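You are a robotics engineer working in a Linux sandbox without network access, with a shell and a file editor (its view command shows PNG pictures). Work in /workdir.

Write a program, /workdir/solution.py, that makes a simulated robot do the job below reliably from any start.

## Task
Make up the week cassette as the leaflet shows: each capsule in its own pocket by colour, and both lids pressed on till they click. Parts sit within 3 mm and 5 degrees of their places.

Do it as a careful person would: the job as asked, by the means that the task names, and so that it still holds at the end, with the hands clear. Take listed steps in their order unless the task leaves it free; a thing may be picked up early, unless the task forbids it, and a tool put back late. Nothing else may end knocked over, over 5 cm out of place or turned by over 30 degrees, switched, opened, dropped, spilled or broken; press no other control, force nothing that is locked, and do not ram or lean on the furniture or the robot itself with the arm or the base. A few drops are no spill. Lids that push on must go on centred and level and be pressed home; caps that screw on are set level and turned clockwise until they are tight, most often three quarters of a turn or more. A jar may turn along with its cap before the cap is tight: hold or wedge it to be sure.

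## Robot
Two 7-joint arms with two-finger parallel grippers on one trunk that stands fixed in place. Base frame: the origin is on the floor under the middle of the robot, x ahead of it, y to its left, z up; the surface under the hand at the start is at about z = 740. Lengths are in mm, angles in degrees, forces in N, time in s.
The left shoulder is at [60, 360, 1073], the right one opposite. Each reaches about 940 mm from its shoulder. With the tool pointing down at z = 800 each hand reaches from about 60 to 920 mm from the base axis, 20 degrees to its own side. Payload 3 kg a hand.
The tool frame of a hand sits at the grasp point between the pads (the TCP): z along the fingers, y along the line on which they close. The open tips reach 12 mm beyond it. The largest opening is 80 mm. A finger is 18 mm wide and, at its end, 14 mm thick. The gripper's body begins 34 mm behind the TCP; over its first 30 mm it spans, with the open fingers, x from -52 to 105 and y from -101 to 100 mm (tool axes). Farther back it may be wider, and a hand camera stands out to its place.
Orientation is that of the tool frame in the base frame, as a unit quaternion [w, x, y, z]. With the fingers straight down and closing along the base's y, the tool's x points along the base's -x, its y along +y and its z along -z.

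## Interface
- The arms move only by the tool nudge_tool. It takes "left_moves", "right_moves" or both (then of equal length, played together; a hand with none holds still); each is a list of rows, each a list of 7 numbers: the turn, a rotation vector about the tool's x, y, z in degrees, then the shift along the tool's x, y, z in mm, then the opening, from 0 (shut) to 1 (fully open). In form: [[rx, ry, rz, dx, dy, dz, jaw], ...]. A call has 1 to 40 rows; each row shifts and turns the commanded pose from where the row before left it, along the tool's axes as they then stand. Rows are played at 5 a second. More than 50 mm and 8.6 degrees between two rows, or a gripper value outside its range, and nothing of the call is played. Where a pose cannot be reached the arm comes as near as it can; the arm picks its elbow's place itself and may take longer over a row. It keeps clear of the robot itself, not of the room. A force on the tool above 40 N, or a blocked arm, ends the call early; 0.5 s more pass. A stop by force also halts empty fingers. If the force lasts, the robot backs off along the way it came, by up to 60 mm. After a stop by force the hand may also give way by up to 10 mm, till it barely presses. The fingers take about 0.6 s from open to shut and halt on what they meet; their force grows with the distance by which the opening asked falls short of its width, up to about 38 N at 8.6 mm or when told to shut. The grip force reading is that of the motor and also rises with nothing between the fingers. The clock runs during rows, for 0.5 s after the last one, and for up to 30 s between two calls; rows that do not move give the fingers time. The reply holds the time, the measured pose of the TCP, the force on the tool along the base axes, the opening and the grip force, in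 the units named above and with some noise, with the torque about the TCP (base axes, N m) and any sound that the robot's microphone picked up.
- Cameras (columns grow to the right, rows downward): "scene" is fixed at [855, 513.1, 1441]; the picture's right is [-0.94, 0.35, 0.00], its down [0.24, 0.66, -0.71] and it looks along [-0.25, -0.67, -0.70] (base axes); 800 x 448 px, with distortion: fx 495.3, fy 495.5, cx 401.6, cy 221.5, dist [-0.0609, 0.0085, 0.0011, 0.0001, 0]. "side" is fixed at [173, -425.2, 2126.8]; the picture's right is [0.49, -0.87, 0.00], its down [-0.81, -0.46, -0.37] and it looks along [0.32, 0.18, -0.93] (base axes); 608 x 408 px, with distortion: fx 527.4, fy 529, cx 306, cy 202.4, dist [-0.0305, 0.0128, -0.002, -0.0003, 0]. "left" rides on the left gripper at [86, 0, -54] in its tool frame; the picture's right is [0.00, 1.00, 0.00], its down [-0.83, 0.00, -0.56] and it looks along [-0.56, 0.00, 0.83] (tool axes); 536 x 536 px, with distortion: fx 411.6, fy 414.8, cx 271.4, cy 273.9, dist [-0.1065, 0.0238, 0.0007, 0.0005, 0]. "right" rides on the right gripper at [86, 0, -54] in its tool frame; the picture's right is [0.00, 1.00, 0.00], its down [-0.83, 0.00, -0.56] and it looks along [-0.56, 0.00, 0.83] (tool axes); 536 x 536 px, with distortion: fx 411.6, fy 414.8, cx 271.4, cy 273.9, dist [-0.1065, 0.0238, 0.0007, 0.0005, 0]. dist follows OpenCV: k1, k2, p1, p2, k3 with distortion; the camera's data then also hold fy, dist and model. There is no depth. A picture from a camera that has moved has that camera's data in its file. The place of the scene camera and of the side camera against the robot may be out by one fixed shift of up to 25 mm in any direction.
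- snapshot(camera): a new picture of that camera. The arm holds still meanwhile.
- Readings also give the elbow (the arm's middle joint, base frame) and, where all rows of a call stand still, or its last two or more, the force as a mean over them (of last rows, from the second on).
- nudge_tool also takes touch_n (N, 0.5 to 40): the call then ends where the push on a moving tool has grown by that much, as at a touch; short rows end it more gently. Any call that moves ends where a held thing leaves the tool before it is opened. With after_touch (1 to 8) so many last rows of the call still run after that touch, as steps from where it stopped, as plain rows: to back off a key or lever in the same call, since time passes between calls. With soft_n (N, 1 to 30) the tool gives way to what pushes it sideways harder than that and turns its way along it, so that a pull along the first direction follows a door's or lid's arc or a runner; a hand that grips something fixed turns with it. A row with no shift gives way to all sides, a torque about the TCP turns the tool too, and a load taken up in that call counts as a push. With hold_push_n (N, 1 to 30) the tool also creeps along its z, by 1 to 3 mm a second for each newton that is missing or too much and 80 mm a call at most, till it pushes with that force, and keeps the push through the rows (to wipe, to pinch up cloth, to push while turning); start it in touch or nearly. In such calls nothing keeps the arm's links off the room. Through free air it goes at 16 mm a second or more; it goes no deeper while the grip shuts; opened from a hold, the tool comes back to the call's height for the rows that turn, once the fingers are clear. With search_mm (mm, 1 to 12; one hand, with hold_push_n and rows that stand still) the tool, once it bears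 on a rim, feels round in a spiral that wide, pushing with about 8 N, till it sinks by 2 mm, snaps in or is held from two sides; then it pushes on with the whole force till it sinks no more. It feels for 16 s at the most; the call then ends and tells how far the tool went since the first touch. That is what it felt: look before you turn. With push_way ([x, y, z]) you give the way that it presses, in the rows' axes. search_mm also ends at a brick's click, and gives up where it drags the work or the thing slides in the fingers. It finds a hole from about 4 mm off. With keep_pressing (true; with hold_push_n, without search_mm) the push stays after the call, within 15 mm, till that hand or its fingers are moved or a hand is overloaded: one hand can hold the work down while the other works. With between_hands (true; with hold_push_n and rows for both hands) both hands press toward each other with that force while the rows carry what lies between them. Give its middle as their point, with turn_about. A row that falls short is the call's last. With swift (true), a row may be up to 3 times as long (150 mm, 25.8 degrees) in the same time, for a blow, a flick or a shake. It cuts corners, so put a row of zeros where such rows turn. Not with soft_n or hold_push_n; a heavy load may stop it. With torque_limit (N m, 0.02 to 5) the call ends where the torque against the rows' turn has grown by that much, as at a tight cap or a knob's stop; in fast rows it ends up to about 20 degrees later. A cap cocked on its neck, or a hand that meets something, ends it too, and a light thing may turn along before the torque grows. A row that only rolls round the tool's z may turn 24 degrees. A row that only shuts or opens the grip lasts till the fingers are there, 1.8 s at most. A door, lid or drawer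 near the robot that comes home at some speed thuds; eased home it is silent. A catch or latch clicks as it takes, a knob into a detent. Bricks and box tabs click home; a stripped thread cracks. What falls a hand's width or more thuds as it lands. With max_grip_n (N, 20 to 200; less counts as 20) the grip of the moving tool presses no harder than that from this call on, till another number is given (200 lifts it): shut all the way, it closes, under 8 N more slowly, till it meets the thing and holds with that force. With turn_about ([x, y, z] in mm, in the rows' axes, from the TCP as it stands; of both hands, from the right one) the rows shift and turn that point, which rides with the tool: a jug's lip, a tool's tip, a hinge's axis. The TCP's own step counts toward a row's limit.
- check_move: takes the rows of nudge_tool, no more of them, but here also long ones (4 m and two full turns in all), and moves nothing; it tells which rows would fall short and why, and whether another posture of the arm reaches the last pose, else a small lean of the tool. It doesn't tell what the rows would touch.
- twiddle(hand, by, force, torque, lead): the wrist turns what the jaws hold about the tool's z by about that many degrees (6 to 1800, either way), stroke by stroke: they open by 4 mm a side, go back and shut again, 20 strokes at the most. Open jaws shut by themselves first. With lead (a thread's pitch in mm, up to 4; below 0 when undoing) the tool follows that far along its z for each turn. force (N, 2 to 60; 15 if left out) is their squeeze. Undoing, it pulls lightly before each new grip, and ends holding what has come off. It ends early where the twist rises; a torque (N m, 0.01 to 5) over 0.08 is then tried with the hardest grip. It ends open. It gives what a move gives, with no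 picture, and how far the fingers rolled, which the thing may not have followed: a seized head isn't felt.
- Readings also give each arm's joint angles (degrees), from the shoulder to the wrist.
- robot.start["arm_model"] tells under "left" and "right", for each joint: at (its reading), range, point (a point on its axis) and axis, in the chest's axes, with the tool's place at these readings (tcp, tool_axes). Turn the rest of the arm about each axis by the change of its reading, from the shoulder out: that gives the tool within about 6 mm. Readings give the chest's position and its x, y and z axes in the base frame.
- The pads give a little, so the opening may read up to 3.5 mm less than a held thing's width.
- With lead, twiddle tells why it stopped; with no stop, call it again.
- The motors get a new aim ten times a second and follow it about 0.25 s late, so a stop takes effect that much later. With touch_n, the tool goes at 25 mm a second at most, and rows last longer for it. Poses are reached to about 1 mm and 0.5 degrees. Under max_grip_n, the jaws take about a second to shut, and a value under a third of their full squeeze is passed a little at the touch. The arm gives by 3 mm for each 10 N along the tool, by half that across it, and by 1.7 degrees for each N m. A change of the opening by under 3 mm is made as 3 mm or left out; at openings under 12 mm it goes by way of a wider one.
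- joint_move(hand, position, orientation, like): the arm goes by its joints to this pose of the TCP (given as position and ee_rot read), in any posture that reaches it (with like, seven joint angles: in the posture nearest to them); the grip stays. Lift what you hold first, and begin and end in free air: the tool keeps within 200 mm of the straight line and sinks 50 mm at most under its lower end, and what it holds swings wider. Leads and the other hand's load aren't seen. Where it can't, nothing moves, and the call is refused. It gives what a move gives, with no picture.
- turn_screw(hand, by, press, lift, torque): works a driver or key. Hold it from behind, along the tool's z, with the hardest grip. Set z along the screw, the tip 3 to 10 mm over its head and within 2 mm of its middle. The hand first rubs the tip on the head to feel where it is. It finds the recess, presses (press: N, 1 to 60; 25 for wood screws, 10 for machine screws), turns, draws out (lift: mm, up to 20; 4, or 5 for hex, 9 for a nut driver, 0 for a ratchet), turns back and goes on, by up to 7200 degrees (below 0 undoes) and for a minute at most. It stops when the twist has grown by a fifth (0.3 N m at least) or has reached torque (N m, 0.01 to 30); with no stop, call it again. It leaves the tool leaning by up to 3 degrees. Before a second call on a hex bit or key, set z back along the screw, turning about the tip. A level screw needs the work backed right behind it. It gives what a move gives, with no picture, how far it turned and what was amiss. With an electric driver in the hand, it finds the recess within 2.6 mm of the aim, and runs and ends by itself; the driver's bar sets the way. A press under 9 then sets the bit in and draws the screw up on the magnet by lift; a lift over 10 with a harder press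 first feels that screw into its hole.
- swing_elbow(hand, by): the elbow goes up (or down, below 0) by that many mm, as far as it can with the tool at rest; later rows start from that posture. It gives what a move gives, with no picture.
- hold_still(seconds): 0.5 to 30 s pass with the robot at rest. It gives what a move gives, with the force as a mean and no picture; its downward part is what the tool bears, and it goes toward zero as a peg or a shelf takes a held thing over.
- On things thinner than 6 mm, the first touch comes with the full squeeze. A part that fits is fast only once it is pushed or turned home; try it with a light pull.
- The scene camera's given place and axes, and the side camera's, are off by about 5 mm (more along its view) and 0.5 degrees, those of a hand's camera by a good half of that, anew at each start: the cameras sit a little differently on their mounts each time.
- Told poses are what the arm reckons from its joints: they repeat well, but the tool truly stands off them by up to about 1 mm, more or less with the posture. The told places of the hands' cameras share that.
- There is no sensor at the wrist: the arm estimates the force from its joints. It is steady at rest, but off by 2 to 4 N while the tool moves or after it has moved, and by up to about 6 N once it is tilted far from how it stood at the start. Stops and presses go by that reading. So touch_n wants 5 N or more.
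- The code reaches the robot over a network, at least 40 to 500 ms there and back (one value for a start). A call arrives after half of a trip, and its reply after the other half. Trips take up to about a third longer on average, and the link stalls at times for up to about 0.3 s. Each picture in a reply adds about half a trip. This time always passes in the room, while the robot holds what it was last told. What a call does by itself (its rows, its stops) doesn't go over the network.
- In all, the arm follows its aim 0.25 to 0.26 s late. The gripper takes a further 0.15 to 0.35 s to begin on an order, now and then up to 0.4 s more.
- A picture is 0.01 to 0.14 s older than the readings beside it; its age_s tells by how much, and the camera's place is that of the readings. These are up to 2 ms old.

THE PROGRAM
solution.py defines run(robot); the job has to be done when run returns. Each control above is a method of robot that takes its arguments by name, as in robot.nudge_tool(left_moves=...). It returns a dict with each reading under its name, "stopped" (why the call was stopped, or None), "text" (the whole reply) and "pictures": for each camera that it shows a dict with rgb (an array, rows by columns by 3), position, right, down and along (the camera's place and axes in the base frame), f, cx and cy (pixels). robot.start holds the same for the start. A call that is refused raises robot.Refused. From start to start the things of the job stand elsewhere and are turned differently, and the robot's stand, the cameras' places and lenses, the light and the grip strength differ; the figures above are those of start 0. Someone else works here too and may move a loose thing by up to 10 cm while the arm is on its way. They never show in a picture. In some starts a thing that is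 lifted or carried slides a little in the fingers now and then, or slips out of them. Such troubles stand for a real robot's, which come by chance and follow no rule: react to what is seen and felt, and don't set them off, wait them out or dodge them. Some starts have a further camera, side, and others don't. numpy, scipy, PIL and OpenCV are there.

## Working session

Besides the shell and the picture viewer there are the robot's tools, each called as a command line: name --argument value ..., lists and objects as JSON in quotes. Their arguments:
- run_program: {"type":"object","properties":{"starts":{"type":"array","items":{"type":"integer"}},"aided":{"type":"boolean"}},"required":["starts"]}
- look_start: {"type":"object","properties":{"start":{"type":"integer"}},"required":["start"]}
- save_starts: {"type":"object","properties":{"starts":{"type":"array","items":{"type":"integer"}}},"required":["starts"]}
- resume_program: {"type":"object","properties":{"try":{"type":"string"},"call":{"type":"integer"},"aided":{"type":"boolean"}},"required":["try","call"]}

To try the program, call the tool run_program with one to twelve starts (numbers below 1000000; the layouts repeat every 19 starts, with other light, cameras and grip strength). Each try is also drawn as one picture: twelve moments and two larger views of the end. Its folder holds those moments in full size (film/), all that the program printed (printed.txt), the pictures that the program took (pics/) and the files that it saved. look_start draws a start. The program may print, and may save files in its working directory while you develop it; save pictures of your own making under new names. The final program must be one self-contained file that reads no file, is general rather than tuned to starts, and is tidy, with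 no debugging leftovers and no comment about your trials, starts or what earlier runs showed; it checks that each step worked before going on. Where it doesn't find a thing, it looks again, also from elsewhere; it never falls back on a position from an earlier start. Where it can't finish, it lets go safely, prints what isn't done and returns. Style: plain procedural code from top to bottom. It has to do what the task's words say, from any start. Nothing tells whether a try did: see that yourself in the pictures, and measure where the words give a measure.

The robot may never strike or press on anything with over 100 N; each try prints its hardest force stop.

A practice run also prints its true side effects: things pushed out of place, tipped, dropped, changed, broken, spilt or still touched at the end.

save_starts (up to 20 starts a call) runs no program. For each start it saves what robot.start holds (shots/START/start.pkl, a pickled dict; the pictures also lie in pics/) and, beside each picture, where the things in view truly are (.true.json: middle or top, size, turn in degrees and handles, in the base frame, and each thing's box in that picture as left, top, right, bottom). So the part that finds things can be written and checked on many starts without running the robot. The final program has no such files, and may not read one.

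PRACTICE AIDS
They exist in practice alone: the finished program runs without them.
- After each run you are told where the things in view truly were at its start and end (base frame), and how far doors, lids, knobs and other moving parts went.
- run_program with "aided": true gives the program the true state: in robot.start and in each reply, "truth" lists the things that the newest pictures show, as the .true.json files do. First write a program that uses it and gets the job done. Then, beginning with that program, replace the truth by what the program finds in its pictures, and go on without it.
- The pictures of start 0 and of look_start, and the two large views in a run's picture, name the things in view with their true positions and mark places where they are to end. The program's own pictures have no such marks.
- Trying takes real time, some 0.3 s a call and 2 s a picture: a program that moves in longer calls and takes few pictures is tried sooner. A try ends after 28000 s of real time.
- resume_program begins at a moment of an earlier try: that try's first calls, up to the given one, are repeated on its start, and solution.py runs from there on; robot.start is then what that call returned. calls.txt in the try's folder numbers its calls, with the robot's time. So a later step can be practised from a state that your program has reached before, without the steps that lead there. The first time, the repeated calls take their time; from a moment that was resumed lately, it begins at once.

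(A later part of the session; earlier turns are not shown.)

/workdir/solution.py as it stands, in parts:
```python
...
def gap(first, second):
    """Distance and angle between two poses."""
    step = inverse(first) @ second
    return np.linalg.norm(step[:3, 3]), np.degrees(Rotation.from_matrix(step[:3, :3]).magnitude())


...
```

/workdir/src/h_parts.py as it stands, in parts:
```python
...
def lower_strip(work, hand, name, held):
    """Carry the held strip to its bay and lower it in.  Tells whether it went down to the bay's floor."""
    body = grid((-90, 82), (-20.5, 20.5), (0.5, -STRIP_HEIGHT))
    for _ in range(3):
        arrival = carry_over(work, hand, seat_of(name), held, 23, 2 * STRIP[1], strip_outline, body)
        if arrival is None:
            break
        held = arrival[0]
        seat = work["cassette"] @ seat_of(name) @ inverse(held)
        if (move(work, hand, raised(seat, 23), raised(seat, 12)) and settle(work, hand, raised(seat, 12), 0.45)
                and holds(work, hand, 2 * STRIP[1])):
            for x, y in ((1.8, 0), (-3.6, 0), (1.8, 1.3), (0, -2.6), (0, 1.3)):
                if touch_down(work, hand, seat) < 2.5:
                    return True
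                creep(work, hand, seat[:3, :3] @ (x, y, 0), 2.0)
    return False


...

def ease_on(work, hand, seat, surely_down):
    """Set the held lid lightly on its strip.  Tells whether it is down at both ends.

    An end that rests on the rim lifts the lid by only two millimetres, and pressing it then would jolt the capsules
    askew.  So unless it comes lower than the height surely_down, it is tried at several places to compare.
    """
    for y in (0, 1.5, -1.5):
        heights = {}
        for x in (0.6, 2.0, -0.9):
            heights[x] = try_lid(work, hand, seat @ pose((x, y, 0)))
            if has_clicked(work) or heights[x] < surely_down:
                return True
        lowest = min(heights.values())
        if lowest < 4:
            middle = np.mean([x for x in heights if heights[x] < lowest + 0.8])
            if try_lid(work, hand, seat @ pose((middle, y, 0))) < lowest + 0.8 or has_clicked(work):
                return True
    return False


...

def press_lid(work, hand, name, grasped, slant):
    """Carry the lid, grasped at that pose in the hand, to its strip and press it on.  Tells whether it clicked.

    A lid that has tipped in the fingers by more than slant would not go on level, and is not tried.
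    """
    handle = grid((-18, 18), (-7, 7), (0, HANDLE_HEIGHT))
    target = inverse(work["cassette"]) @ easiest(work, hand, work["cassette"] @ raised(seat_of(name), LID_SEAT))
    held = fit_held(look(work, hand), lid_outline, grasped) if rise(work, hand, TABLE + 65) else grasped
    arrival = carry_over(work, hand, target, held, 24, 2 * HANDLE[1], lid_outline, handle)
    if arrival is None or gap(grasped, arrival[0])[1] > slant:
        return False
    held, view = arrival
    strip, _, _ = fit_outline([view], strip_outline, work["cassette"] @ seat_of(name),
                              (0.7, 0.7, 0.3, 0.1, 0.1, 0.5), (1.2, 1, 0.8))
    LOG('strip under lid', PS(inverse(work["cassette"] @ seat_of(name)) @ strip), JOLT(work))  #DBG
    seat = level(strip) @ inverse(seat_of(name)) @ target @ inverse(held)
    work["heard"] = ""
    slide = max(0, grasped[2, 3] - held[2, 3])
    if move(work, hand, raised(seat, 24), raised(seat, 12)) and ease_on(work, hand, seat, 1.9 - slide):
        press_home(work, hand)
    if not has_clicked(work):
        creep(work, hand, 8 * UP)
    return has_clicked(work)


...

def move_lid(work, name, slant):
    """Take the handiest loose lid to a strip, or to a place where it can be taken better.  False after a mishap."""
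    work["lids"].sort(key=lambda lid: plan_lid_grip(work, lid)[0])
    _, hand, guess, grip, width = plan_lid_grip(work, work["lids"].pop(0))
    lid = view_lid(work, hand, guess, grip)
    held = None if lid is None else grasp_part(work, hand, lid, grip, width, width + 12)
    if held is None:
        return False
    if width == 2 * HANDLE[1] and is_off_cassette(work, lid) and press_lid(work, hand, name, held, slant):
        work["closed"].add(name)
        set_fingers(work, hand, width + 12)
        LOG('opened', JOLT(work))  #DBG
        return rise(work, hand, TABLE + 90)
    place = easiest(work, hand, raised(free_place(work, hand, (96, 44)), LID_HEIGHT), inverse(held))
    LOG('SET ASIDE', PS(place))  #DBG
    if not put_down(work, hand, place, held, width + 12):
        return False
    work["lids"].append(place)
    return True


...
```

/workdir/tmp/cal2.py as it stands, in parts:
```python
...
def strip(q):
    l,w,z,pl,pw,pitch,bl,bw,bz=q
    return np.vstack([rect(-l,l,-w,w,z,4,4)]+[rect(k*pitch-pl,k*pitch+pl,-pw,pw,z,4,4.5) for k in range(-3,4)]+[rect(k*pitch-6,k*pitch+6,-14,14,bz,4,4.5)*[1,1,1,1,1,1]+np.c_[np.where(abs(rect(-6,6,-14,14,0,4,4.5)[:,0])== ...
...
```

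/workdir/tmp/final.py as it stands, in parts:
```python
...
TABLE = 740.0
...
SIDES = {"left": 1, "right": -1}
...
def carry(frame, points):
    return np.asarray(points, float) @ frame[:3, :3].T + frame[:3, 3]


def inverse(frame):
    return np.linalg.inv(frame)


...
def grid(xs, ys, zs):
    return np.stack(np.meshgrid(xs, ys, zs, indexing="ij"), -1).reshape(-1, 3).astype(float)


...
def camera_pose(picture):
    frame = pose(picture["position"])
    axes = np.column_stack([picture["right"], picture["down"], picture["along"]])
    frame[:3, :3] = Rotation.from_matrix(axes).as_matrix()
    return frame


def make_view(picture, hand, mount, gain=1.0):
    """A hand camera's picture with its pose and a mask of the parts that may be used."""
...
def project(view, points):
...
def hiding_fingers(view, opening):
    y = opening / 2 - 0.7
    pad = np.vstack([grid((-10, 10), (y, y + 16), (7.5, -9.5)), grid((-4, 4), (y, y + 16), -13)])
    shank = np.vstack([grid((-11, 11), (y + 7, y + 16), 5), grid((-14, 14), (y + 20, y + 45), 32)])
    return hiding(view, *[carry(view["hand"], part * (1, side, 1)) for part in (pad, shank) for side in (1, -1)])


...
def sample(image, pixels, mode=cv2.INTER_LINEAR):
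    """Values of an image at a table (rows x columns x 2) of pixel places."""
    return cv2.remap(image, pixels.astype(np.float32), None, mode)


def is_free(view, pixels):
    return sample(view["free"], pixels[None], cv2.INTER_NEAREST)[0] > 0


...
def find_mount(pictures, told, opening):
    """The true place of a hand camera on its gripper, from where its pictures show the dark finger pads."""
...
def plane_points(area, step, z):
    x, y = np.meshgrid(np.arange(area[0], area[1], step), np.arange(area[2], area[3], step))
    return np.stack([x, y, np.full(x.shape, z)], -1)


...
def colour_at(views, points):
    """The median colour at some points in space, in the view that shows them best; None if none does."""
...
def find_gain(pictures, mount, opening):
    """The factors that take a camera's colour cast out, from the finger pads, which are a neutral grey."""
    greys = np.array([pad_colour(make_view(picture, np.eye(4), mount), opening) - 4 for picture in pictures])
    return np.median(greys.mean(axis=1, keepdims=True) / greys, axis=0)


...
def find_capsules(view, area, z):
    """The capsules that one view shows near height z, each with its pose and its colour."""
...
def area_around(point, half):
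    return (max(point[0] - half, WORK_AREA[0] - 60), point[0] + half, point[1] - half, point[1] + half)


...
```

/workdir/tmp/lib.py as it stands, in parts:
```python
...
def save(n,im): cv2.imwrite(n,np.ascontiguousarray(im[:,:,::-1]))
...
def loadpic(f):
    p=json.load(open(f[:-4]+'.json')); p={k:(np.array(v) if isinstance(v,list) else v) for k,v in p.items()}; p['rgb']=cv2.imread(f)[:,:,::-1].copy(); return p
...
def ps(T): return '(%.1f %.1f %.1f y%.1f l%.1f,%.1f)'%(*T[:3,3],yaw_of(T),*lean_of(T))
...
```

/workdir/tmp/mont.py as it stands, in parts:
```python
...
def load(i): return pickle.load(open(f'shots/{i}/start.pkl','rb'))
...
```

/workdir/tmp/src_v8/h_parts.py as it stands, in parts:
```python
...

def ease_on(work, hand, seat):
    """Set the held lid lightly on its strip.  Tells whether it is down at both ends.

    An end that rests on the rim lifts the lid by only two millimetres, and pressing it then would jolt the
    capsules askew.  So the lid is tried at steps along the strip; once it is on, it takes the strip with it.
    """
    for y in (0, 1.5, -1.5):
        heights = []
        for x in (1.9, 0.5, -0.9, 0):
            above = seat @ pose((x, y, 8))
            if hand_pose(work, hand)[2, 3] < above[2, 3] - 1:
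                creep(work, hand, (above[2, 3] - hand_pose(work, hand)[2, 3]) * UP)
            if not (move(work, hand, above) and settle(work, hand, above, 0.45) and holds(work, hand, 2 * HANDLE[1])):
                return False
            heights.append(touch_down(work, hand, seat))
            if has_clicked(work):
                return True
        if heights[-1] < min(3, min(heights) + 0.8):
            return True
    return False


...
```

```bash
cd /workdir; sed -n 16,52p src/g_survey.py; sed -n 116,145p src/g_survey.py; sed -n 259,305p src/e_search.py; sed -n 66,75p src/e_search.py; cat tmp/lib.py | head -40
```

```text
def look_around(work, hand, point, round_number):
    """Three views of the surroundings of a point; later rounds look from other sides."""
    views = []
    yaw = (0, -50, 50)[round_number % 3]
    for offset in ((-60, 90), (-60, -90), (60, 0)):
        travel(work, hand, overhead(work, hand, carry(pose(point, yaw), (*offset, 0)), 225, yaw))
        views.append(look(work, hand))
    return views


def survey(work, round_number):
    """Views of the whole table; the first ones also tell how each camera sits on its hand."""
    views = []
    shift, yaw = ((0, 0), (35, -25), (-35, 25))[round_number % 3]
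    for hand, places in (("left", ((450, 260), (680, 280), (640, 120))),
                         ("right", ((450, -560), (680, -560), (680, -290), (680, -20), (450, -20), (450, -290)))):
        pictures, mounts = [], []
        work["opening"][hand] = 80
        for x, y in places:
            travel(work, hand, overhead(work, hand, (x, y + shift), 225, yaw))
            play(work, hand, [[0] * 6])
            pictures.append(work["robot"].snapshot(camera=hand)["pictures"][hand])
            mounts.append(inverse(hand_pose(work, hand)) @ camera_pose(pictures[-1]))
        if hand not in work["mount"]:
            told = pose(np.mean([mount[:3, 3] for mount in mounts], axis=0))
            told[:3, :3] = Rotation.from_matrix([mount[:3, :3] for mount in mounts]).mean().as_matrix()
            mount, share = find_mount(pictures, told, grip_width(work, hand))
            LOG('mount', hand, (mount - told)[:3, 3], share)  #DBG
            if share < 0.7:
                continue
            work["told"][hand], work["mount"][hand] = told, mount
            work["gain"][hand] = find_gain(pictures, mount, grip_width(work, hand))
        views += [look(work, hand, picture) for picture in pictures]
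    return views

def floor_under(work, point):
    on_mat = work["mat"] is not None and box_distance(work["mat"], MAT, point) < 0
    return TABLE + MAT_FLOOR * on_mat


def is_gone(view, capsule):
    """Whether a view shows a capsule's place clearly, and no capsule there."""
    point = capsule["pose"][:3, 3]
    ring = point + rectangle(0, 0, 0, 18, 18, 4, 8.0)[:, :3]
    if unit(view["camera"][:3, 3] - point)[2] < 0.77 or not is_free(view, project(view, ring)).all():
        return False
    return fit_outline([view], capsule_outline, capsule["pose"], (3, 3, 0.1, 0.01, 0.1, 8), (5, 3, 1.5))[1] < 0.7


def note_capsules(work, views):
    """Bring the list of loose capsules up to date with what these views show."""
    seen = []
    for view in views:
        eye = view["camera"][:3, 3]
        middle = eye + view["camera"][:3, 2] * (TABLE - eye[2]) / view["camera"][2, 2]
        area = area_around(middle, 0.85 * (eye[2] - TABLE))
        for capsule in find_capsules(view, area, TABLE + 7):
            place = capsule["pose"][:3, 3]
            if all(box_distance(frame, half, place) > 2 for frame, half in footprints(work)):
                place += (place - eye) * (floor_under(work, place) + CAPSULE_RADIUS - place[2]) / (place[2] - eye[2])
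                seen.append((np.linalg.norm(place - eye), capsule))
    older = [old for old in work["capsules"] if not any(is_gone(view, old) for view in views)]
    work["capsules"] = apart([capsule for _, capsule in sorted(seen, key=lambda pair: pair[0])] + older)


def judge_capsule(view, frame):
    """The colour of the capsule at this pose and how well it stands out from the ground on its weakest side."""
    rim = capsule_outline(carry(inverse(frame), view["camera"][:3, 3]))[:, :3]
    axis = np.clip(rim, -CAPSULE_CORE, CAPSULE_CORE) * (1, 0, 0)
    inner, outer = (project(view, carry(frame, axis + scale * (rim - axis))) for scale in (0.6, 1.5))
    if not is_free(view, outer).all():
        return None, 0.0
    inside, outside = (sample(view["rgb"], pixels[None])[0] for pixels in (inner, outer))
    colour = np.median(inside, axis=0)
    mottle, contrast = (np.linalg.norm(np.log(part / colour) @ CONTRAST_AXES, axis=1) for part in (inside, outside))
    contrast = contrast.reshape(4, -1)
    sides = np.concatenate([np.median(contrast[:2], axis=1), np.median(contrast[2:, 3:-3], axis=1)])
    clearness = sides.min() - max(0.1, 0.4 * sides.max(), 1.6 * np.median(mottle))
    return capsule_colour(colour, np.median(outside, axis=0)), clearness


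def find_capsules(view, area, z):
    """The capsules that one view shows near height z, each with its pose and its colour."""
    found = []
    for guess in search([view], capsule_outline, z, area, 1.0, 15, 0.4)[:40]:
        frame, share, _ = fit_outline([view], capsule_outline, guess, (3, 3, 0.1, 0.01, 0.1, 15), (3, 2, 1.5))
        colour, clearness = judge_capsule(view, frame)
        if share > 0.6 and colour and clearness > 0:
            found.append((-share * clearness, {"pose": frame, "colour": colour}))
    return apart([capsule for _, capsule in sorted(found, key=lambda pair: pair[0])])


def capsule_skew(view, frame):
    """By how much a capsule is turned from this pose: the turn at which its rounded flanks line up best."""
    patch, yaws, sharpness = plane_points((-9, 9.1, -6.5, 6.6), 0.25, 0), np.arange(-15, 15.1, 0.5), []
    core, inward = np.abs(patch[..., 1]) <= 2, -np.sign(patch[1:-1, :, 1])
    for yaw in yaws:
        colours = sample(view["rgb"], project(view, carry(frame @ pose(yaw=yaw), patch)), cv2.INTER_CUBIC)
        shade = np.cbrt(colours.clip(1).prod(axis=2))
        rises = np.clip((shade[2:] - shade[:-2]) * inward / shade[core].mean(), 0, 0.2)
        sharpness.append(np.sum(rises.mean(axis=1) ** 2))
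    return yaws[np.argmax(sharpness)]


def apart(capsules):
    """The capsules without those that overlap an earlier one."""
    kept = []
    for capsule in capsules:
        if all(np.linalg.norm(capsule["pose"][:2, 3] - other["pose"][:2, 3]) > 8.5 for other in kept):
            kept.append(capsule)
    return kept



def hue_of(colour, least=0.18):
    """The name of the nearest hue, or "grey" where the colour is not that strong."""
    red, _, blue = np.log(colour / colour[1])
    if np.hypot(red, blue) < least:
        return "grey"
    return min(HUES, key=lambda name: abs(wrap(HUES[name] - np.degrees(np.arctan2(blue, red)))))


import glob,pickle,json,os,sys,time
for _f in sorted(glob.glob('/workdir/src/*.py')): exec(compile(open(_f).read(),_f,'exec'))
np.set_printoptions(suppress=True,precision=2,linewidth=170)
def save(n,im): cv2.imwrite(n,np.ascontiguousarray(im[:,:,::-1]))
def told_tool(r,h):
    q=r[h+'_ee_rot']; T=pose(r[h+'_position']); T[:3,:3]=Rotation.from_quat([*q[1:],q[0]]).as_matrix(); return T@TOOL_AXES
def loadlog(n):
    return pickle.load(open(f'/workdir/runs/00{5 if n<10 else 6}_start{n}/log.pkl','rb'))
RUNS=[n for n in range(19) if n!=14]
def meanpose(Ts):
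    T=pose(np.mean([t[:3,3] for t in Ts],0)); T[:3,:3]=Rotation.from_matrix([t[:3,:3] for t in Ts]).mean().as_matrix(); return T
def loadpic(f):
    p=json.load(open(f[:-4]+'.json')); p={k:(np.array(v) if isinstance(v,list) else v) for k,v in p.items()}; p['rgb']=cv2.imread(f)[:,:,::-1].copy(); return p
def overlay(view,items,sc=2,gamma=.7,mask=True):
    im=(255*(view["rgb"]/260.)**gamma).astype(np.uint8)
    if mask: im[view['free']==0,2]=200
    im=cv2.resize(im,None,fx=sc,fy=sc,interpolation=cv2.INTER_CUBIC)
    for P,col in items:
        for uv in project(view,P): cv2.circle(im,tuple(int(round(v*16)) for v in (uv+.5)*sc-.5),16,col,-1,cv2.LINE_AA,4)
    return im[::-1,::-1]
def opts(view,outline,T): return carry(T,outline(carry(inverse(T),view['camera'][:3,3]))[:,:3])
SC=[]
def logviews(n,tags=('survey',)):
    G=loadlog(n); M=pickle.load(open('/workdir/tmp/mounts.pkl','rb')); V=[]
    gain={h:find_gain([e['pic'] for e in G['log'] if e['tag']=='survey' and e['hand']==h],M[n,h][1],80) for h in SIDES}
    for e in G['log']:
        if e['tag'] in tags:
            told,mount=M[n,e['hand']]; V.append(hiding_fingers(make_view(e['pic'],camera_pose(e['pic'])@inverse(told),mount,gain[e['hand']]),e['r'][e['hand']+'_width']))
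    T={}
    for e in [G['start']]+G['log']:
        for t in e['truth']: T[t['name'],tuple(t['centre'])]=t
    return V,list(T.values())
def ps(T): return '(%.1f %.1f %.1f y%.1f l%.1f,%.1f)'%(*T[:3,3],yaw_of(T),*lean_of(T))
def mosaic(V,area,step,z):
    P=plane_points(area,step,z); out=np.zeros(P.shape,np.uint8); best=np.zeros(P.shape[:2])
    for v in V:
        px=project(v,P); w=sample(v['free'],px,cv2.INTER_NEAREST)/np.linalg.norm(P-v['camera'][:3,3],axis=2)
        m=w>best; out[m]=sample(v['rgb'],px)[m]; best=np.maximum(best,w)
    return out
def up(im): return np.ascontiguousarray(im.transpose(1,0,2)[::-1,::-1])
```

```bash
cd /workdir; cat > tmp/c147.py <<'EOF'
exec(open('/workdir/tmp/lib.py').read())
M=pickle.load(open('tmp/mounts.pkl','rb'))
d='runs/060_start147/pics/'; fs=sorted(glob.glob(d+'*.png'))
num=lambda f:int(f.split('/')[-1][:3])
V={}
for h in SIDES:
    told=M[0,h][0]; P=[loadpic(f) for f in fs if 0<num(f)<30 and h in f][:3 if h=='left' else 6]
    mount,sh=find_mount(P,told,80); gain=find_gain(P,mount,80); print(h,sh,gain)
    for f in fs:
        if h in f and (0<num(f)<30 or 339<num(f)<372 or 383<num(f)<420):
            p=loadpic(f); V[num(f),h]=hiding_fingers(make_view(p,camera_pose(p)@inverse(told),mount,gain),80)
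v=V[340,'right']; eye=v['camera'][:3,3]; mid=eye+v['camera'][:3,2]*(TABLE-eye[2])/v['camera'][2,2]
c=find_capsules(v,area_around(mid,60),TABLE+5); print([(x['colour'],ps(x['pose'])) for x in c]); T=c[0]['pose']
tiles=[]
for k,v in sorted(V.items()):
    if not is_free(v,project(v,T[None,:3,3])).all(): continue
    c=[x for x in find_capsules(v,area_around(T[:3,3],25),TABLE+7)]
    col=colour_at([v],carry(T,grid((-4,0,4),(-1,0,1),0)))
    print(k,round(np.linalg.norm(v['camera'][:3,3]-T[:3,3])),[x['colour'] for x in c],col,np.log(col/col[1])[[0,2]])
    tiles.append(cv2.resize(sample(v['rgb'],project(v,carry(T,plane_points((-25,25,-25,25),.5,0)))).clip(0,255).astype('u1'),(150,150)))
save('tmp/o.png',np.hstack(tiles))
EOF
python3 tmp/c147.py; rm -f log.txt
```

```text
left 1.0 [0.89 0.98 1.17]
right 0.9947916666666666 [0.88 0.99 1.17]
[('green', '(537.2 251.9 745.0 y63.1 l0.0,-0.0)')]
(5, 'left') 328 ['green'] [103.94 141.75  99.35] [-0.31 -0.36]
(8, 'left') 303 [] [59.81 90.19 43.88] [-0.41 -0.72]
(12, 'left') 323 [] [61.25 87.56 47.85] [-0.36 -0.6 ]
(340, 'right') 160 ['green'] [ 74.6  107.49  53.33] [-0.37 -0.7 ]
(345, 'left') 332 ['green'] [ 89.13 125.2   75.3 ] [-0.34 -0.51]
(348, 'left') 315 ['green'] [ 70.54 105.83  53.63] [-0.41 -0.68]
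(351, 'left') 304 [] [51.71 75.07 39.22] [-0.37 -0.65]
(384, 'right') 160 ['green'] [ 75.78 108.37  54.49] [-0.36 -0.69]
(389, 'left') 330 ['green'] [ 91.07 132.1   76.14] [-0.37 -0.55]
(392, 'left') 306 [] [ 68.44 102.42  51.39] [-0.4  -0.69]
```

View /workdir/tmp/o.png

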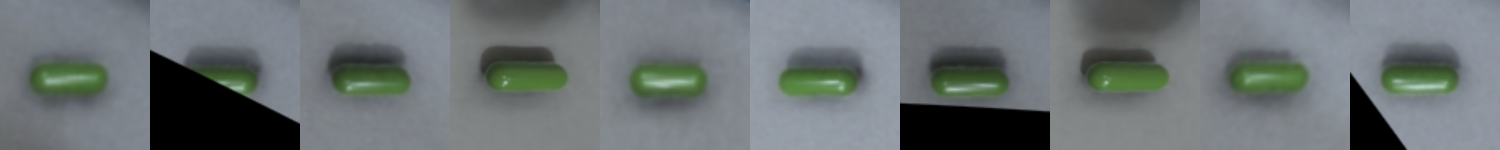

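```bash
cd /workdir; cat tmp/ed.py; python3 - <<'EOF'
p='/workdir/src/h_parts.py'; s=open(p).read()
def sub(a,b):
    global s
    assert s.count(a)==1,a
    s=s.replace(a,b)
sub('''def ease_on(work, hand, seat, surely_down):
    """Set the held lid lightly on its strip.  Tells whether it is down at both ends.

    An end that rests on the rim lifts the lid by only two millimetres, and pressing it then would jolt the capsules
    askew.  So unless it comes lower than the height surely_down, it is tried at several places to compare.
    """''','''def ease_on(work, hand, seat):
    """Set the held lid lightly on its strip.  Tells whether it is down at both ends.

    Pressing a lid that rests on the rim would jolt the capsules askew, and so may each new touch.  So only a lid
    that stays clearly too high is tried at several places to compare.
    """''')
sub("heights[x] < surely_down:","heights[x] < 2.4:")
sub('''def press_lid(work, hand, name, grasped, slant):
    """Carry the lid, grasped at that pose in the hand, to its strip and press it on.  Tells whether it clicked.

    A lid that has tipped in the fingers by more than slant would not go on level, and is not tried.
    """''','''def press_lid(work, hand, name, grasped, leeway):
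    """Carry the lid, grasped at that pose in the hand, to its strip and press it on.  Tells whether it clicked.

    A lid that has tipped or sunk in the fingers by more than leeway might not go on cleanly, and is not tried.
    """''')
sub('''    if arrival is None or gap(grasped, arrival[0])[1] > slant:
        return False
    held, view = arrival
''','''    if arrival is None:
        return False
    held, view = arrival
    if max(gap(grasped, held)[1], grasped[2, 3] - held[2, 3]) > leeway:
        return False
''')
sub('''    slide = max(0, grasped[2, 3] - held[2, 3])
''','')
sub("ease_on(work, hand, seat, 1.9 - slide)","ease_on(work, hand, seat)")
sub("def move_lid(work, name, slant):","def move_lid(work, name, leeway):")
sub("press_lid(work, hand, name, held, slant)","press_lid(work, hand, name, held, leeway)")
open(p,'w').write(s)
EOF
diff -r tmp/src_v14 src; python3 tmp/build.py debug; python3 -m py_compile solution.py && echo ok
```

```text
def sub(f,a,b,cnt=1):
    f='/workdir/src/'+f+'.py'; s=open(f).read(); assert s.count(a)>=1,(f,a); open(f,'w').write(s.replace(a,b,cnt))
def cut(f,start,end,new):
    f='/workdir/src/'+f+'.py'; s=open(f).read(); i=s.index(start); j=s.index(end,i) if end else len(s); open(f,'w').write(s[:i]+new+s[j:])
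diff -r tmp/src_v14/h_parts.py src/h_parts.py
229c229
< def ease_on(work, hand, seat, surely_down):
---
> def ease_on(work, hand, seat):
232,233c232,233
<     An end that rests on the rim lifts the lid by only two millimetres, and pressing it then would jolt the capsules
<     askew.  So unless it comes lower than the height surely_down, it is tried at several places to compare.
---
>     Pressing a lid that rests on the rim would jolt the capsules askew, and so may each new touch.  So only a lid
>     that stays clearly too high is tried at several places to compare.
239c239
<             if has_clicked(work) or heights[x] < surely_down:
---
>             if has_clicked(work) or heights[x] < 2.4:
261c261
< def press_lid(work, hand, name, grasped, slant):
---
> def press_lid(work, hand, name, grasped, leeway):
264c264
<     A lid that has tipped in the fingers by more than slant would not go on level, and is not tried.
---
>     A lid that has tipped or sunk in the fingers by more than leeway might not go on cleanly, and is not tried.
270c270
<     if arrival is None or gap(grasped, arrival[0])[1] > slant:
---
>     if arrival is None:
272a273,274
>     if max(gap(grasped, held)[1], grasped[2, 3] - held[2, 3]) > leeway:
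>         return False
278,279c280
<     slide = max(0, grasped[2, 3] - held[2, 3])
<     if move(work, hand, raised(seat, 24), raised(seat, 12)) and ease_on(work, hand, seat, 1.9 - slide):
---
>     if move(work, hand, raised(seat, 24), raised(seat, 12)) and ease_on(work, hand, seat):
342c343
< def move_lid(work, name, slant):
---
> def move_lid(work, name, leeway):
350c351
<     if width == 2 * HANDLE[1] and is_off_cassette(work, lid) and press_lid(work, hand, name, held, slant):
---
>     if width == 2 * HANDLE[1] and is_off_cassette(work, lid) and press_lid(work, hand, name, held, leeway):
ok
```

run_program --starts '[143,125,123,61,83,118]' --aided true

```text
start 143: the program ran to its end; ended at 1266 s after 729 calls; force stops 0; side effects: none; picture: runs/064_start143/film.png
truly, at the start (base frame, mm): week cassette middle [608.0, -145.0, 747.0], turned 179.0 degrees; morning strip middle [574.0, -487.0, 753.0], turned -84.0 degrees; moringa capsule middle [582.0, 179.0, 749.0], turned -1.0 degrees; beetroot capsule middle [702.0, 177.0, 749.0], turned 6.0 degrees; moringa capsule middle [563.0, 146.0, 749.0], turned 148.0 degrees; beetroot capsule middle [699.0, 117.0, 749.0], turned -119.0 degrees; moringa capsule middle [580.0, 35.0, 750.0], turned 111.0 degrees; calcium capsule middle [744.0, 183.0, 749.0], turned -138.0 degrees; calcium capsule middle [771.0, 115.0, 749.0], turned 95.0 degrees; evening strip middle [639.0, -455.0, 753.0], turned -86.0 degrees; black seed capsule middle [661.0, 244.0, 749.0], turned -34.0 degrees; calcium capsule middle [738.0, 270.0, 749.0], turned -67.0 degrees; black seed capsule middle [642.0, 178.0, 749.0], turned -8.0 degrees; beetroot capsule middle [703.0, 227.0, 749.0], turned -8.0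 degrees; black seed capsule middle [633.0, 144.0, 749.0], turned 33.0 degrees; moringa capsule middle [460.0, 216.0, 745.0], turned 173.0 degrees
truly, at the end (base frame, mm): week cassette middle [608.0, -145.0, 747.0], turned 180.0 degrees; morning strip middle [611.0, -176.0, 755.0], turned 180.0 degrees; moringa capsule middle [586.0, -176.0, 758.0], turned -90.0 degrees; beetroot capsule middle [608.0, -115.0, 758.0], turned -90.0 degrees; moringa capsule middle [674.0, -176.0, 758.0], turned 90.0 degrees; beetroot capsule middle [607.0, -174.0, 758.0], turned -90.0 degrees; moringa capsule middle [564.0, -116.0, 758.0], turned 89.0 degrees; calcium capsule middle [564.0, -174.0, 758.0], turned -90.0 degrees; calcium capsule middle [541.0, -174.0, 758.0], turned 89.0 degrees; evening strip middle [612.0, -116.0, 755.0], turned 180.0 degrees; black seed capsule middle [629.0, -116.0, 758.0], turned -90.0 degrees; calcium capsule middle [651.0, -117.0, 758.0], turned -90.0 degrees; black seed capsule middle [585.0, -117.0, 758.0], turned -91.0 degrees; beetroot capsule middle [651.0, -175.0, 758.0], turned -90.0 degrees; black seed capsule middle [541.0, -115.0, 758.0], turned 89.0 degrees; moringa capsule middle [629.0, -174.0, 758.0], turned 89.0 degrees
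The cassette is made up and both lids have clicked.

start 125: the program ran to its end; ended at 1036 s after 565 calls; force stops 0; side effects: none; picture: runs/064_start125/film.png
truly, at the start (base frame, mm): week cassette middle [694.0, -202.0, 747.0], turned -102.0 degrees; morning strip middle [623.0, -484.0, 753.0], turned -91.0 degrees; moringa capsule middle [620.0, 97.0, 749.0], turned 85.0 degrees; beetroot capsule middle [764.0, 80.0, 749.0], turned -145.0 degrees; moringa capsule middle [567.0, 34.0, 745.0], turned 100.0 degrees; beetroot capsule middle [751.0, 40.0, 749.0], turned 8.0 degrees; moringa capsule middle [651.0, 7.0, 749.0], turned -99.0 degrees; calcium capsule middle [801.0, 102.0, 749.0], turned -124.0 degrees; calcium capsule middle [810.0, 56.0, 749.0], turned 70.0 degrees; evening strip middle [681.0, -463.0, 753.0], turned -92.0 degrees; black seed capsule middle [690.0, 139.0, 749.0], turned -6.0 degrees; calcium capsule middle [810.0, 140.0, 749.0], turned 1.0 degrees; black seed capsule middle [671.0, 88.0, 749.0], turned 6.0 degrees; beetroot capsule middle [743.0, 184.0, 749.0], turned -54.0 degrees; black seed capsule middle [710.0, 29.0, 749.0], turned 5.0 degrees; moringa capsule middle [600.0, 167.0, 749.0], turned -131.0 degrees
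truly, at the end (base frame, mm): week cassette middle [693.0, -202.0, 747.0], turned -102.0 degrees; morning strip middle [723.0, -204.0, 755.0], turned -102.0 degrees; moringa capsule middle [735.0, -144.0, 758.0], turned -12.0 degrees; beetroot capsule middle [722.0, -207.0, 758.0], turned 167.0 degrees; moringa capsule middle [654.0, -239.0, 758.0], turned -12.0 degrees; beetroot capsule middle [731.0, -164.0, 758.0], turned -13.0 degrees; moringa capsule middle [726.0, -186.0, 758.0], turned 167.0 degrees; calcium capsule middle [708.0, -272.0, 758.0], turned 167.0 degrees; calcium capsule middle [672.0, -153.0, 758.0], turned -12.0 degrees; evening strip middle [664.0, -192.0, 755.0], turned -102.0 degrees; black seed capsule middle [651.0, -260.0, 758.0], turned -12.0 degrees; calcium capsule middle [713.0, -251.0, 758.0], turned 167.0 degrees; black seed capsule middle [658.0, -218.0, 758.0], turned -13.0 degrees; beetroot capsule middle [663.0, -197.0, 758.0], turned -13.0 degrees; black seed capsule middle [667.0, -175.0, 758.0], turned -13.0 degrees; moringa capsule middle [718.0, -229.0, 758.0], turned 168.0 degrees
The cassette is made up and both lids have clicked.

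start 123: the program ran to its end; ended at 1161 s after 619 calls; force stops 0; side effects: none; picture: runs/064_start123/film.png
truly, at the start (base frame, mm): week cassette middle [616.0, -265.0, 747.0], turned -92.0 degrees; morning strip middle [594.0, -558.0, 753.0], turned -92.0 degrees; moringa capsule middle [484.0, 97.0, 745.0], turned -78.0 degrees; beetroot capsule middle [695.0, 100.0, 749.0], turned 7.0 degrees; moringa capsule middle [558.0, 34.0, 749.0], turned 146.0 degrees; beetroot capsule middle [701.0, 63.0, 749.0], turned 164.0 degrees; moringa capsule middle [567.0, -44.0, 749.0], turned 172.0 degrees; calcium capsule middle [776.0, 122.0, 749.0], turned -160.0 degrees; calcium capsule middle [757.0, 28.0, 749.0], turned 121.0 degrees; evening strip middle [650.0, -569.0, 753.0], turned -89.0 degrees; black seed capsule middle [627.0, 217.0, 745.0], turned -2.0 degrees; calcium capsule middle [753.0, 193.0, 749.0], turned 37.0 degrees; black seed capsule middle [670.0, 156.0, 749.0], turned 143.0 degrees; beetroot capsule middle [699.0, 199.0, 749.0], turned 166.0 degrees; black seed capsule middle [612.0, 41.0, 749.0], turned -168.0 degrees; moringa capsule middle [437.0, 127.0, 745.0], turned 151.0 degrees
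truly, at the end (base frame, mm): week cassette middle [616.0, -265.0, 747.0], turned -92.0 degrees; morning strip middle [647.0, -262.0, 755.0], turned -92.0 degrees; moringa capsule middle [648.0, -199.0, 758.0], turned 177.0 degrees; beetroot capsule middle [645.0, -265.0, 758.0], turned -2.0 degrees; moringa capsule middle [646.0, -288.0, 758.0], turned -3.0 degrees; beetroot capsule middle [648.0, -221.0, 758.0], turned -1.0 degrees; moringa capsule middle [585.0, -308.0, 758.0], turned 178.0 degrees; calcium capsule middle [644.0, -332.0, 758.0], turned -1.0 degrees; calcium capsule middle [644.0, -309.0, 758.0], turned 178.0 degrees; evening strip middle [587.0, -260.0, 755.0], turned -92.0 degrees; black seed capsule middle [585.0, -330.0, 758.0], turned 178.0 degrees; calcium capsule middle [587.0, -219.0, 758.0], turned -2.0 degrees; black seed capsule middle [587.0, -286.0, 758.0], turned -2.0 degrees; beetroot capsule middle [586.0, -264.0, 758.0], turned -2.0 degrees; black seed capsule middle [589.0, -198.0, 758.0], turned 178.0 degrees; moringa capsule middle [647.0, -245.0, 758.0], turned -1.0 degrees
The cassette is made up and both lids have clicked.

start 61: the program ran to its end; ended at 806 s after 481 calls; force stops 0; side effects: none; picture: runs/064_start61/film.png
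truly, at the start (base frame, mm): week cassette middle [656.0, -113.0, 747.0], turned 163.0 degrees; morning strip middle [561.0, -366.0, 753.0], turned -92.0 degrees; moringa capsule middle [456.0, 232.0, 745.0], turned 48.0 degrees; beetroot capsule middle [707.0, 206.0, 749.0], turned 7.0 degrees; moringa capsule middle [500.0, 144.0, 745.0], turned 148.0 degrees; beetroot capsule middle [706.0, 156.0, 749.0], turned 7.0 degrees; moringa capsule middle [498.0, 67.0, 745.0], turned -4.0 degrees; calcium capsule middle [785.0, 202.0, 749.0], turned 31.0 degrees; calcium capsule middle [773.0, 118.0, 749.0], turned -45.0 degrees; evening strip middle [629.0, -368.0, 753.0], turned -92.0 degrees; black seed capsule middle [647.0, 290.0, 749.0], turned 56.0 degrees; calcium capsule middle [739.0, 292.0, 749.0], turned -86.0 degrees; black seed capsule middle [669.0, 194.0, 749.0], turned 133.0 degrees; beetroot capsule middle [707.0, 256.0, 749.0], turned -7.0 degrees; black seed capsule middle [646.0, 156.0, 749.0], turned -7.0 degrees; moringa capsule middle [497.0, 284.0, 745.0], turned 59.0 degrees
truly, at the end (base frame, mm): week cassette middle [658.0, -114.0, 747.0], turned 163.0 degrees; morning strip middle [652.0, -143.0, 755.0], turned 163.0 degrees; moringa capsule middle [712.0, -160.0, 758.0], turned 73.0 degrees; beetroot capsule middle [649.0, -143.0, 758.0], turned -107.0 degrees; moringa capsule middle [670.0, -149.0, 758.0], turned 73.0 degrees; beetroot capsule middle [667.0, -83.0, 758.0], turned -107.0 degrees; moringa capsule middle [626.0, -71.0, 758.0], turned -107.0 degrees; calcium capsule middle [710.0, -96.0, 758.0], turned -107.0 degrees; calcium capsule middle [586.0, -124.0, 758.0], turned -109.0 degrees; evening strip middle [672.0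, -86.0, 755.0], turned 163.0 degrees; black seed capsule middle [604.0, -64.0, 758.0], turned 73.0 degrees; calcium capsule middle [606.0, -129.0, 758.0], turned -107.0 degrees; black seed capsule middle [731.0, -105.0, 758.0], turned 73.0 degrees; beetroot capsule middle [691.0, -155.0, 758.0], turned -107.0 degrees; black seed capsule middle [647.0, -79.0, 758.0], turned -107.0 degrees; moringa capsule middle [628.0, -136.0, 758.0], turned 73.0 degrees
The cassette is made up and both lids have clicked.

start 83: the program ran to its end; ended at 1016 s after 604 calls; force stops 0; side effects: none; picture: runs/064_start83/film.png
truly, at the start (base frame, mm): week cassette middle [676.0, -114.0, 747.0], turned 159.0 degrees; morning strip middle [450.0, -265.0, 749.0], turned 119.0 degrees; moringa capsule middle [603.0, 214.0, 749.0], turned 102.0 degrees; beetroot capsule middle [698.0, 224.0, 749.0], turned 11.0 degrees; moringa capsule middle [556.0, 179.0, 749.0], turned 114.0 degrees; beetroot capsule middle [715.0, 187.0, 749.0], turned 45.0 degrees; moringa capsule middle [606.0, 74.0, 749.0], turned 88.0 degrees; calcium capsule middle [757.0, 228.0, 749.0], turned -3.0 degrees; calcium capsule middle [785.0, 194.0, 749.0], turned -155.0 degrees; evening strip middle [649.0, -376.0, 753.0], turned -90.0 degrees; black seed capsule middle [643.0, 253.0, 749.0], turned 154.0 degrees; calcium capsule middle [754.0, 278.0, 749.0], turned 4.0 degrees; black seed capsule middle [638.0, 220.0, 749.0], turned -3.0 degrees; beetroot capsule middle [690.0, 311.0, 749.0], turned -166.0 degrees; black seed capsule middle [658.0, 152.0, 749.0], turned -41.0 degrees; moringa capsule middle [452.0, 305.0, 745.0], turned 158.0 degrees
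truly, at the end (base frame, mm): week cassette middle [675.0, -114.0, 747.0], turned 159.0 degrees; morning strip middle [668.0, -143.0, 755.0], turned 159.0 degrees; moringa capsule middle [642.0, -134.0, 758.0], turned 69.0 degrees; beetroot capsule middle [664.0, -143.0, 758.0], turned -111.0 degrees; moringa capsule middle [645.0, -68.0, 758.0], turned 69.0 degrees; beetroot capsule middle [705.0, -157.0, 758.0], turned 69.0 degrees; moringa capsule middle [725.0, -167.0, 758.0], turned 68.0 degrees; calcium capsule middle [624.0, -126.0, 758.0], turned -111.0 degrees; calcium capsule middle [726.0, -102.0, 758.0], turned 69.0 degrees; evening strip middle [690.0, -87.0, 755.0], turned 159.0 degrees; black seed capsule middle [665.0, -77.0, 758.0], turned 69.0 degrees; calcium capsule middle [603.0, -118.0, 758.0], turned -111.0 degrees; black seed capsule middle [624.0, -61.0, 758.0], turned -111.0 degrees; beetroot capsule middle [687.0, -84.0, 758.0], turned 69.0 degrees; black seed capsule middle [707.0, -95.0, 758.0], turned -110.0 degrees; moringa capsule middle [684.0, -151.0, 758.0], turned 69.0 degrees
The cassette is made up and both lids have clicked.

start 118: the program ran to its end; ended at 744 s after 446 calls; force stops 0; side effects: none; picture: runs/064_start118/film.png
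truly, at the start (base frame, mm): week cassette middle [656.0, -113.0, 747.0], turned 163.0 degrees; morning strip middle [561.0, -366.0, 753.0], turned -92.0 degrees; moringa capsule middle [456.0, 232.0, 745.0], turned 48.0 degrees; beetroot capsule middle [707.0, 206.0, 749.0], turned 7.0 degrees; moringa capsule middle [500.0, 144.0, 745.0], turned 148.0 degrees; beetroot capsule middle [706.0, 156.0, 749.0], turned 7.0 degrees; moringa capsule middle [498.0, 67.0, 745.0], turned -4.0 degrees; calcium capsule middle [785.0, 202.0, 749.0], turned 31.0 degrees; calcium capsule middle [773.0, 118.0, 749.0], turned -45.0 degrees; evening strip middle [629.0, -368.0, 753.0], turned -92.0 degrees; black seed capsule middle [647.0, 290.0, 749.0], turned 56.0 degrees; calcium capsule middle [739.0, 292.0, 749.0], turned -86.0 degrees; black seed capsule middle [669.0, 194.0, 749.0], turned 133.0 degrees; beetroot capsule middle [707.0, 256.0, 749.0], turned -7.0 degrees; black seed capsule middle [646.0, 156.0, 749.0], turned -7.0 degrees; moringa capsule middle [497.0, 284.0, 745.0], turned 59.0 degrees
truly, at the end (base frame, mm): week cassette middle [658.0, -113.0, 747.0], turned 162.0 degrees; morning strip middle [653.0, -143.0, 755.0], turned 162.0 degrees; moringa capsule middle [712.0, -162.0, 758.0], turned 74.0 degrees; beetroot capsule middle [648.0, -142.0, 758.0], turned -108.0 degrees; moringa capsule middle [670.0, -150.0, 758.0], turned 72.0 degrees; beetroot capsule middle [668.0, -87.0, 758.0], turned -108.0 degrees; moringa capsule middle [625.0, -72.0, 758.0], turned -107.0 degrees; calcium capsule middle [708.0, -100.0, 758.0], turned -106.0 degrees; calcium capsule middle [586.0, -122.0, 758.0], turned -108.0 degrees; evening strip middle [671.0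, -86.0, 755.0], turned 162.0 degrees; black seed capsule middle [604.0, -66.0, 758.0], turned 72.0 degrees; calcium capsule middle [606.0, -129.0, 758.0], turned -108.0 degrees; black seed capsule middle [730.0, -104.0, 758.0], turned 73.0 degrees; beetroot capsule middle [692.0, -154.0, 758.0], turned -106.0 degrees; black seed capsule middle [646.0, -77.0, 758.0], turned -108.0 degrees; moringa capsule middle [629.0, -135.0, 758.0], turned 72.0 degrees
The cassette is made up and both lids have clicked.
```

```bash
cd /workdir; for n in 143 125 123 61 83 118; do echo "== $n mishaps before lids: $(sed '/=== lids/,$d' runs/064_start$n/log.txt | grep -c MISHAP)"; sed -n '/=== lids/,$p' runs/064_start$n/log.txt | grep -o 'held (.*\|SET ASIDE.*\|MISHAP\|lowered.*\|pressed.*\|heard.*\|.*JOLT.*' | cut -c1-125 | awk '/^held/{h=$0;next}{if(h)print h;h="";print}'; done
```

```text
== 143 mishaps before lids: 0
held (6.2 0.0 -14.6 y0.0 l0.0,0.2) 0.95 (5.9 -0.2 -15.2 y0.1 l-0.0,1.5) 1.0
lowered (-0.2 -0.0 2.5 y-0.2 l-0.1,-0.1) [-0.4, -0.6, 0.7] 
lowered (-0.0 0.7 2.4 y-0.2 l-0.1,-0.1) [0.1, -1.6, -0.2] JOLT M6:-2>3 JOLT M2:0>-5
lowered (-0.2 0.5 2.3 y0.1 l-0.1,0.3) [0.9, 0.1, 0.4] JOLT M0:-1>1 JOLT M6:3>0 JOLT M2:-5>0
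heard snap
pressed 17.1 5.6 [-2.5, -1.4, 26.0] 
held (9.1 0.4 -21.9 y0.5 l0.2,4.5) 0.81 (8.4 0.6 -20.9 y1.0 l0.4,3.1) 0.93
SET ASIDE (590.0 -30.0 747.5 y0.0 l0.0,0.0)
held (6.4 -0.4 -18.6 y0.0 l-0.1,0.5) 0.96 (6.4 -0.0 -18.2 y0.0 l0.1,0.7) 0.96
SET ASIDE (590.0 -30.0 747.5 y0.0 l0.0,0.0)
held (5.4 0.0 -15.3 y0.0 l0.0,0.3) 0.95 (6.0 -0.0 -15.1 y0.2 l0.0,0.6) 0.95
SET ASIDE (480.0 -30.0 747.5 y0.0 l0.0,0.0)
MISHAP
SET ASIDE (480.0 -30.0 747.5 y0.0 l0.0,0.0)
held (6.0 0.0 -14.8 y0.0 l0.0,0.2) 0.84 (6.4 -0.1 -14.1 y0.1 l-0.1,0.1) 0.92
SET ASIDE (530.0 -30.0 747.5 y0.0 l0.0,0.0)
MISHAP
SET ASIDE (490.0 -30.0 747.5 y0.0 l0.0,0.0)
held (6.7 0.1 -15.0 y-0.1 l-0.1,-0.2) 0.94 (6.3 -0.4 -16.8 y0.3 l-0.3,-1.3) 0.89
strip under lid (-0.7 0.1 0.1 y0.1 l0.0,0.0) JOLT E6:2>0
lowered (-0.3 0.7 0.8 y-0.2 l-0.2,0.1) [0.9, -0.6, 0.0] 
heard snap
pressed 17.1 4.1 [-7.3, -3.0, 28.5] 
== 125 mishaps before lids: 1
held (-0.0 0.0 -15.2 y0.0 l0.0,0.4) 0.91 (-0.8 -0.2 -14.2 y-0.1 l-0.2,1.0) 1.0
lowered (-0.1 -0.4 1.1 y0.1 l-0.1,0.2) [-0.6, 0.2, 2.3] 
heard snap
pressed 9.5 1.6 [-6.1, -1.9, 19.0] 
held (0.4 0.0 -14.9 y0.0 l0.0,-0.2) 0.94 (-0.2 -0.4 -14.7 y0.2 l-0.0,-1.4) 0.95
lowered (0.1 0.2 -0.5 y-0.1 l-0.1,-0.2) [0.7, 1.0, 0.8] 
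heard snap
pressed 9.5 1.4 [-4.2, -0.5, 19.7] 
== 123 mishaps before lids: 2
held (0.6 0.0 -15.7 y0.0 l0.0,0.2) 0.95 (-0.2 0.2 -14.1 y-0.4 l-0.5,0.8) 0.96
lowered (-0.2 -0.0 0.7 y-0.1 l-0.2,0.1) [-2.7, -1.2, 1.8] 
heard snap
pressed 7.6 1.4 [-5.8, -1.0, 15.9] 
held (0.3 0.0 -15.5 y0.0 l0.0,-0.2) 0.93 (-0.7 0.1 -15.1 y-0.3 l0.1,0.4) 0.97
lowered (0.2 -0.7 0.9 y-0.2 l0.3,-0.2) [-1.8, -1.2, -0.3] 
heard snap
pressed 7.6 1.4 [-5.2, -1.4, 14.4] 
== 61 mishaps before lids: 0
held (3.6 0.0 -14.7 y0.0 l0.0,0.2) 0.99 (1.5 0.3 -15.9 y0.6 l0.1,-5.5) 0.75
lowered (0.4 0.8 -0.0 y-0.1 l0.1,0.0) [-0.8, 1.4, 3.9] 
heard snap
pressed 11.4 1.9 [-4.3, -1.8, 21.7] 
held (3.0 -0.2 -13.4 y0.1 l0.1,0.2) 0.95 (2.7 -0.5 -13.3 y1.0 l-0.0,2.6) 0.96
lowered (0.2 0.3 1.2 y-0.1 l0.0,-0.1) [-1.0, -0.3, 1.9] 
heard snap
pressed 7.6 1.6 [-7.0, -2.6, 15.9] 
== 83 mishaps before lids: 1
held (1.4 -0.4 -18.8 y-0.1 l0.2,-1.6) 0.9 (1.5 -0.4 -19.6 y0.1 l0.2,1.1) 0.9
SET ASIDE (470.0 -80.0 747.5 y0.0 l0.0,0.0)
held (-0.4 0.0 -15.3 y0.0 l0.0,0.0) 0.92 (-1.4 0.0 -15.4 y-0.1 l-0.0,-0.8) 0.97
lowered (0.5 1.0 -0.1 y-0.1 l-0.0,0.1) [0.8, -2.2, 1.3] 
heard snap
pressed 9.5 1.4 [-2.5, -3.6, 19.2] 
held (1.4 -0.0 -14.5 y0.2 l0.0,0.1) 0.91 (0.7 -0.3 -14.7 y0.4 l0.0,-0.7) 0.95
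lowered (-0.7 0.7 0.9 y-0.2 l0.1,0.0) [0.9, -2.4, -0.3] 
heard snap
pressed 11.4 1.5 [-5.0, -5.0, 18.3] 
== 118 mishaps before lids: 0
held (1.8 -0.1 -14.6 y-0.2 l0.2,-0.1) 0.9 (1.5 0.0 -15.6 y-1.0 l0.3,-2.6) 0.74
lowered (0.1 0.3 1.0 y-0.2 l-0.1,-0.2) [0.5, 1.0, -0.6] 
heard snap
pressed 15.2 4.2 [-7.5, -3.2, 25.6] 
held (0.8 0.0 -14.6 y0.0 l0.0,-0.1) 1.0 (1.2 0.6 -14.5 y-0.7 l0.2,-0.7) 0.84
lowered (-0.1 -0.3 0.7 y-0.1 l0.1,-0.2) [-1.6, 0.5, 0.5] 
heard snap
pressed 19.0 4.0 [-14.5, -4.4, 31.4] 
opened JOLT E1:0>2
```

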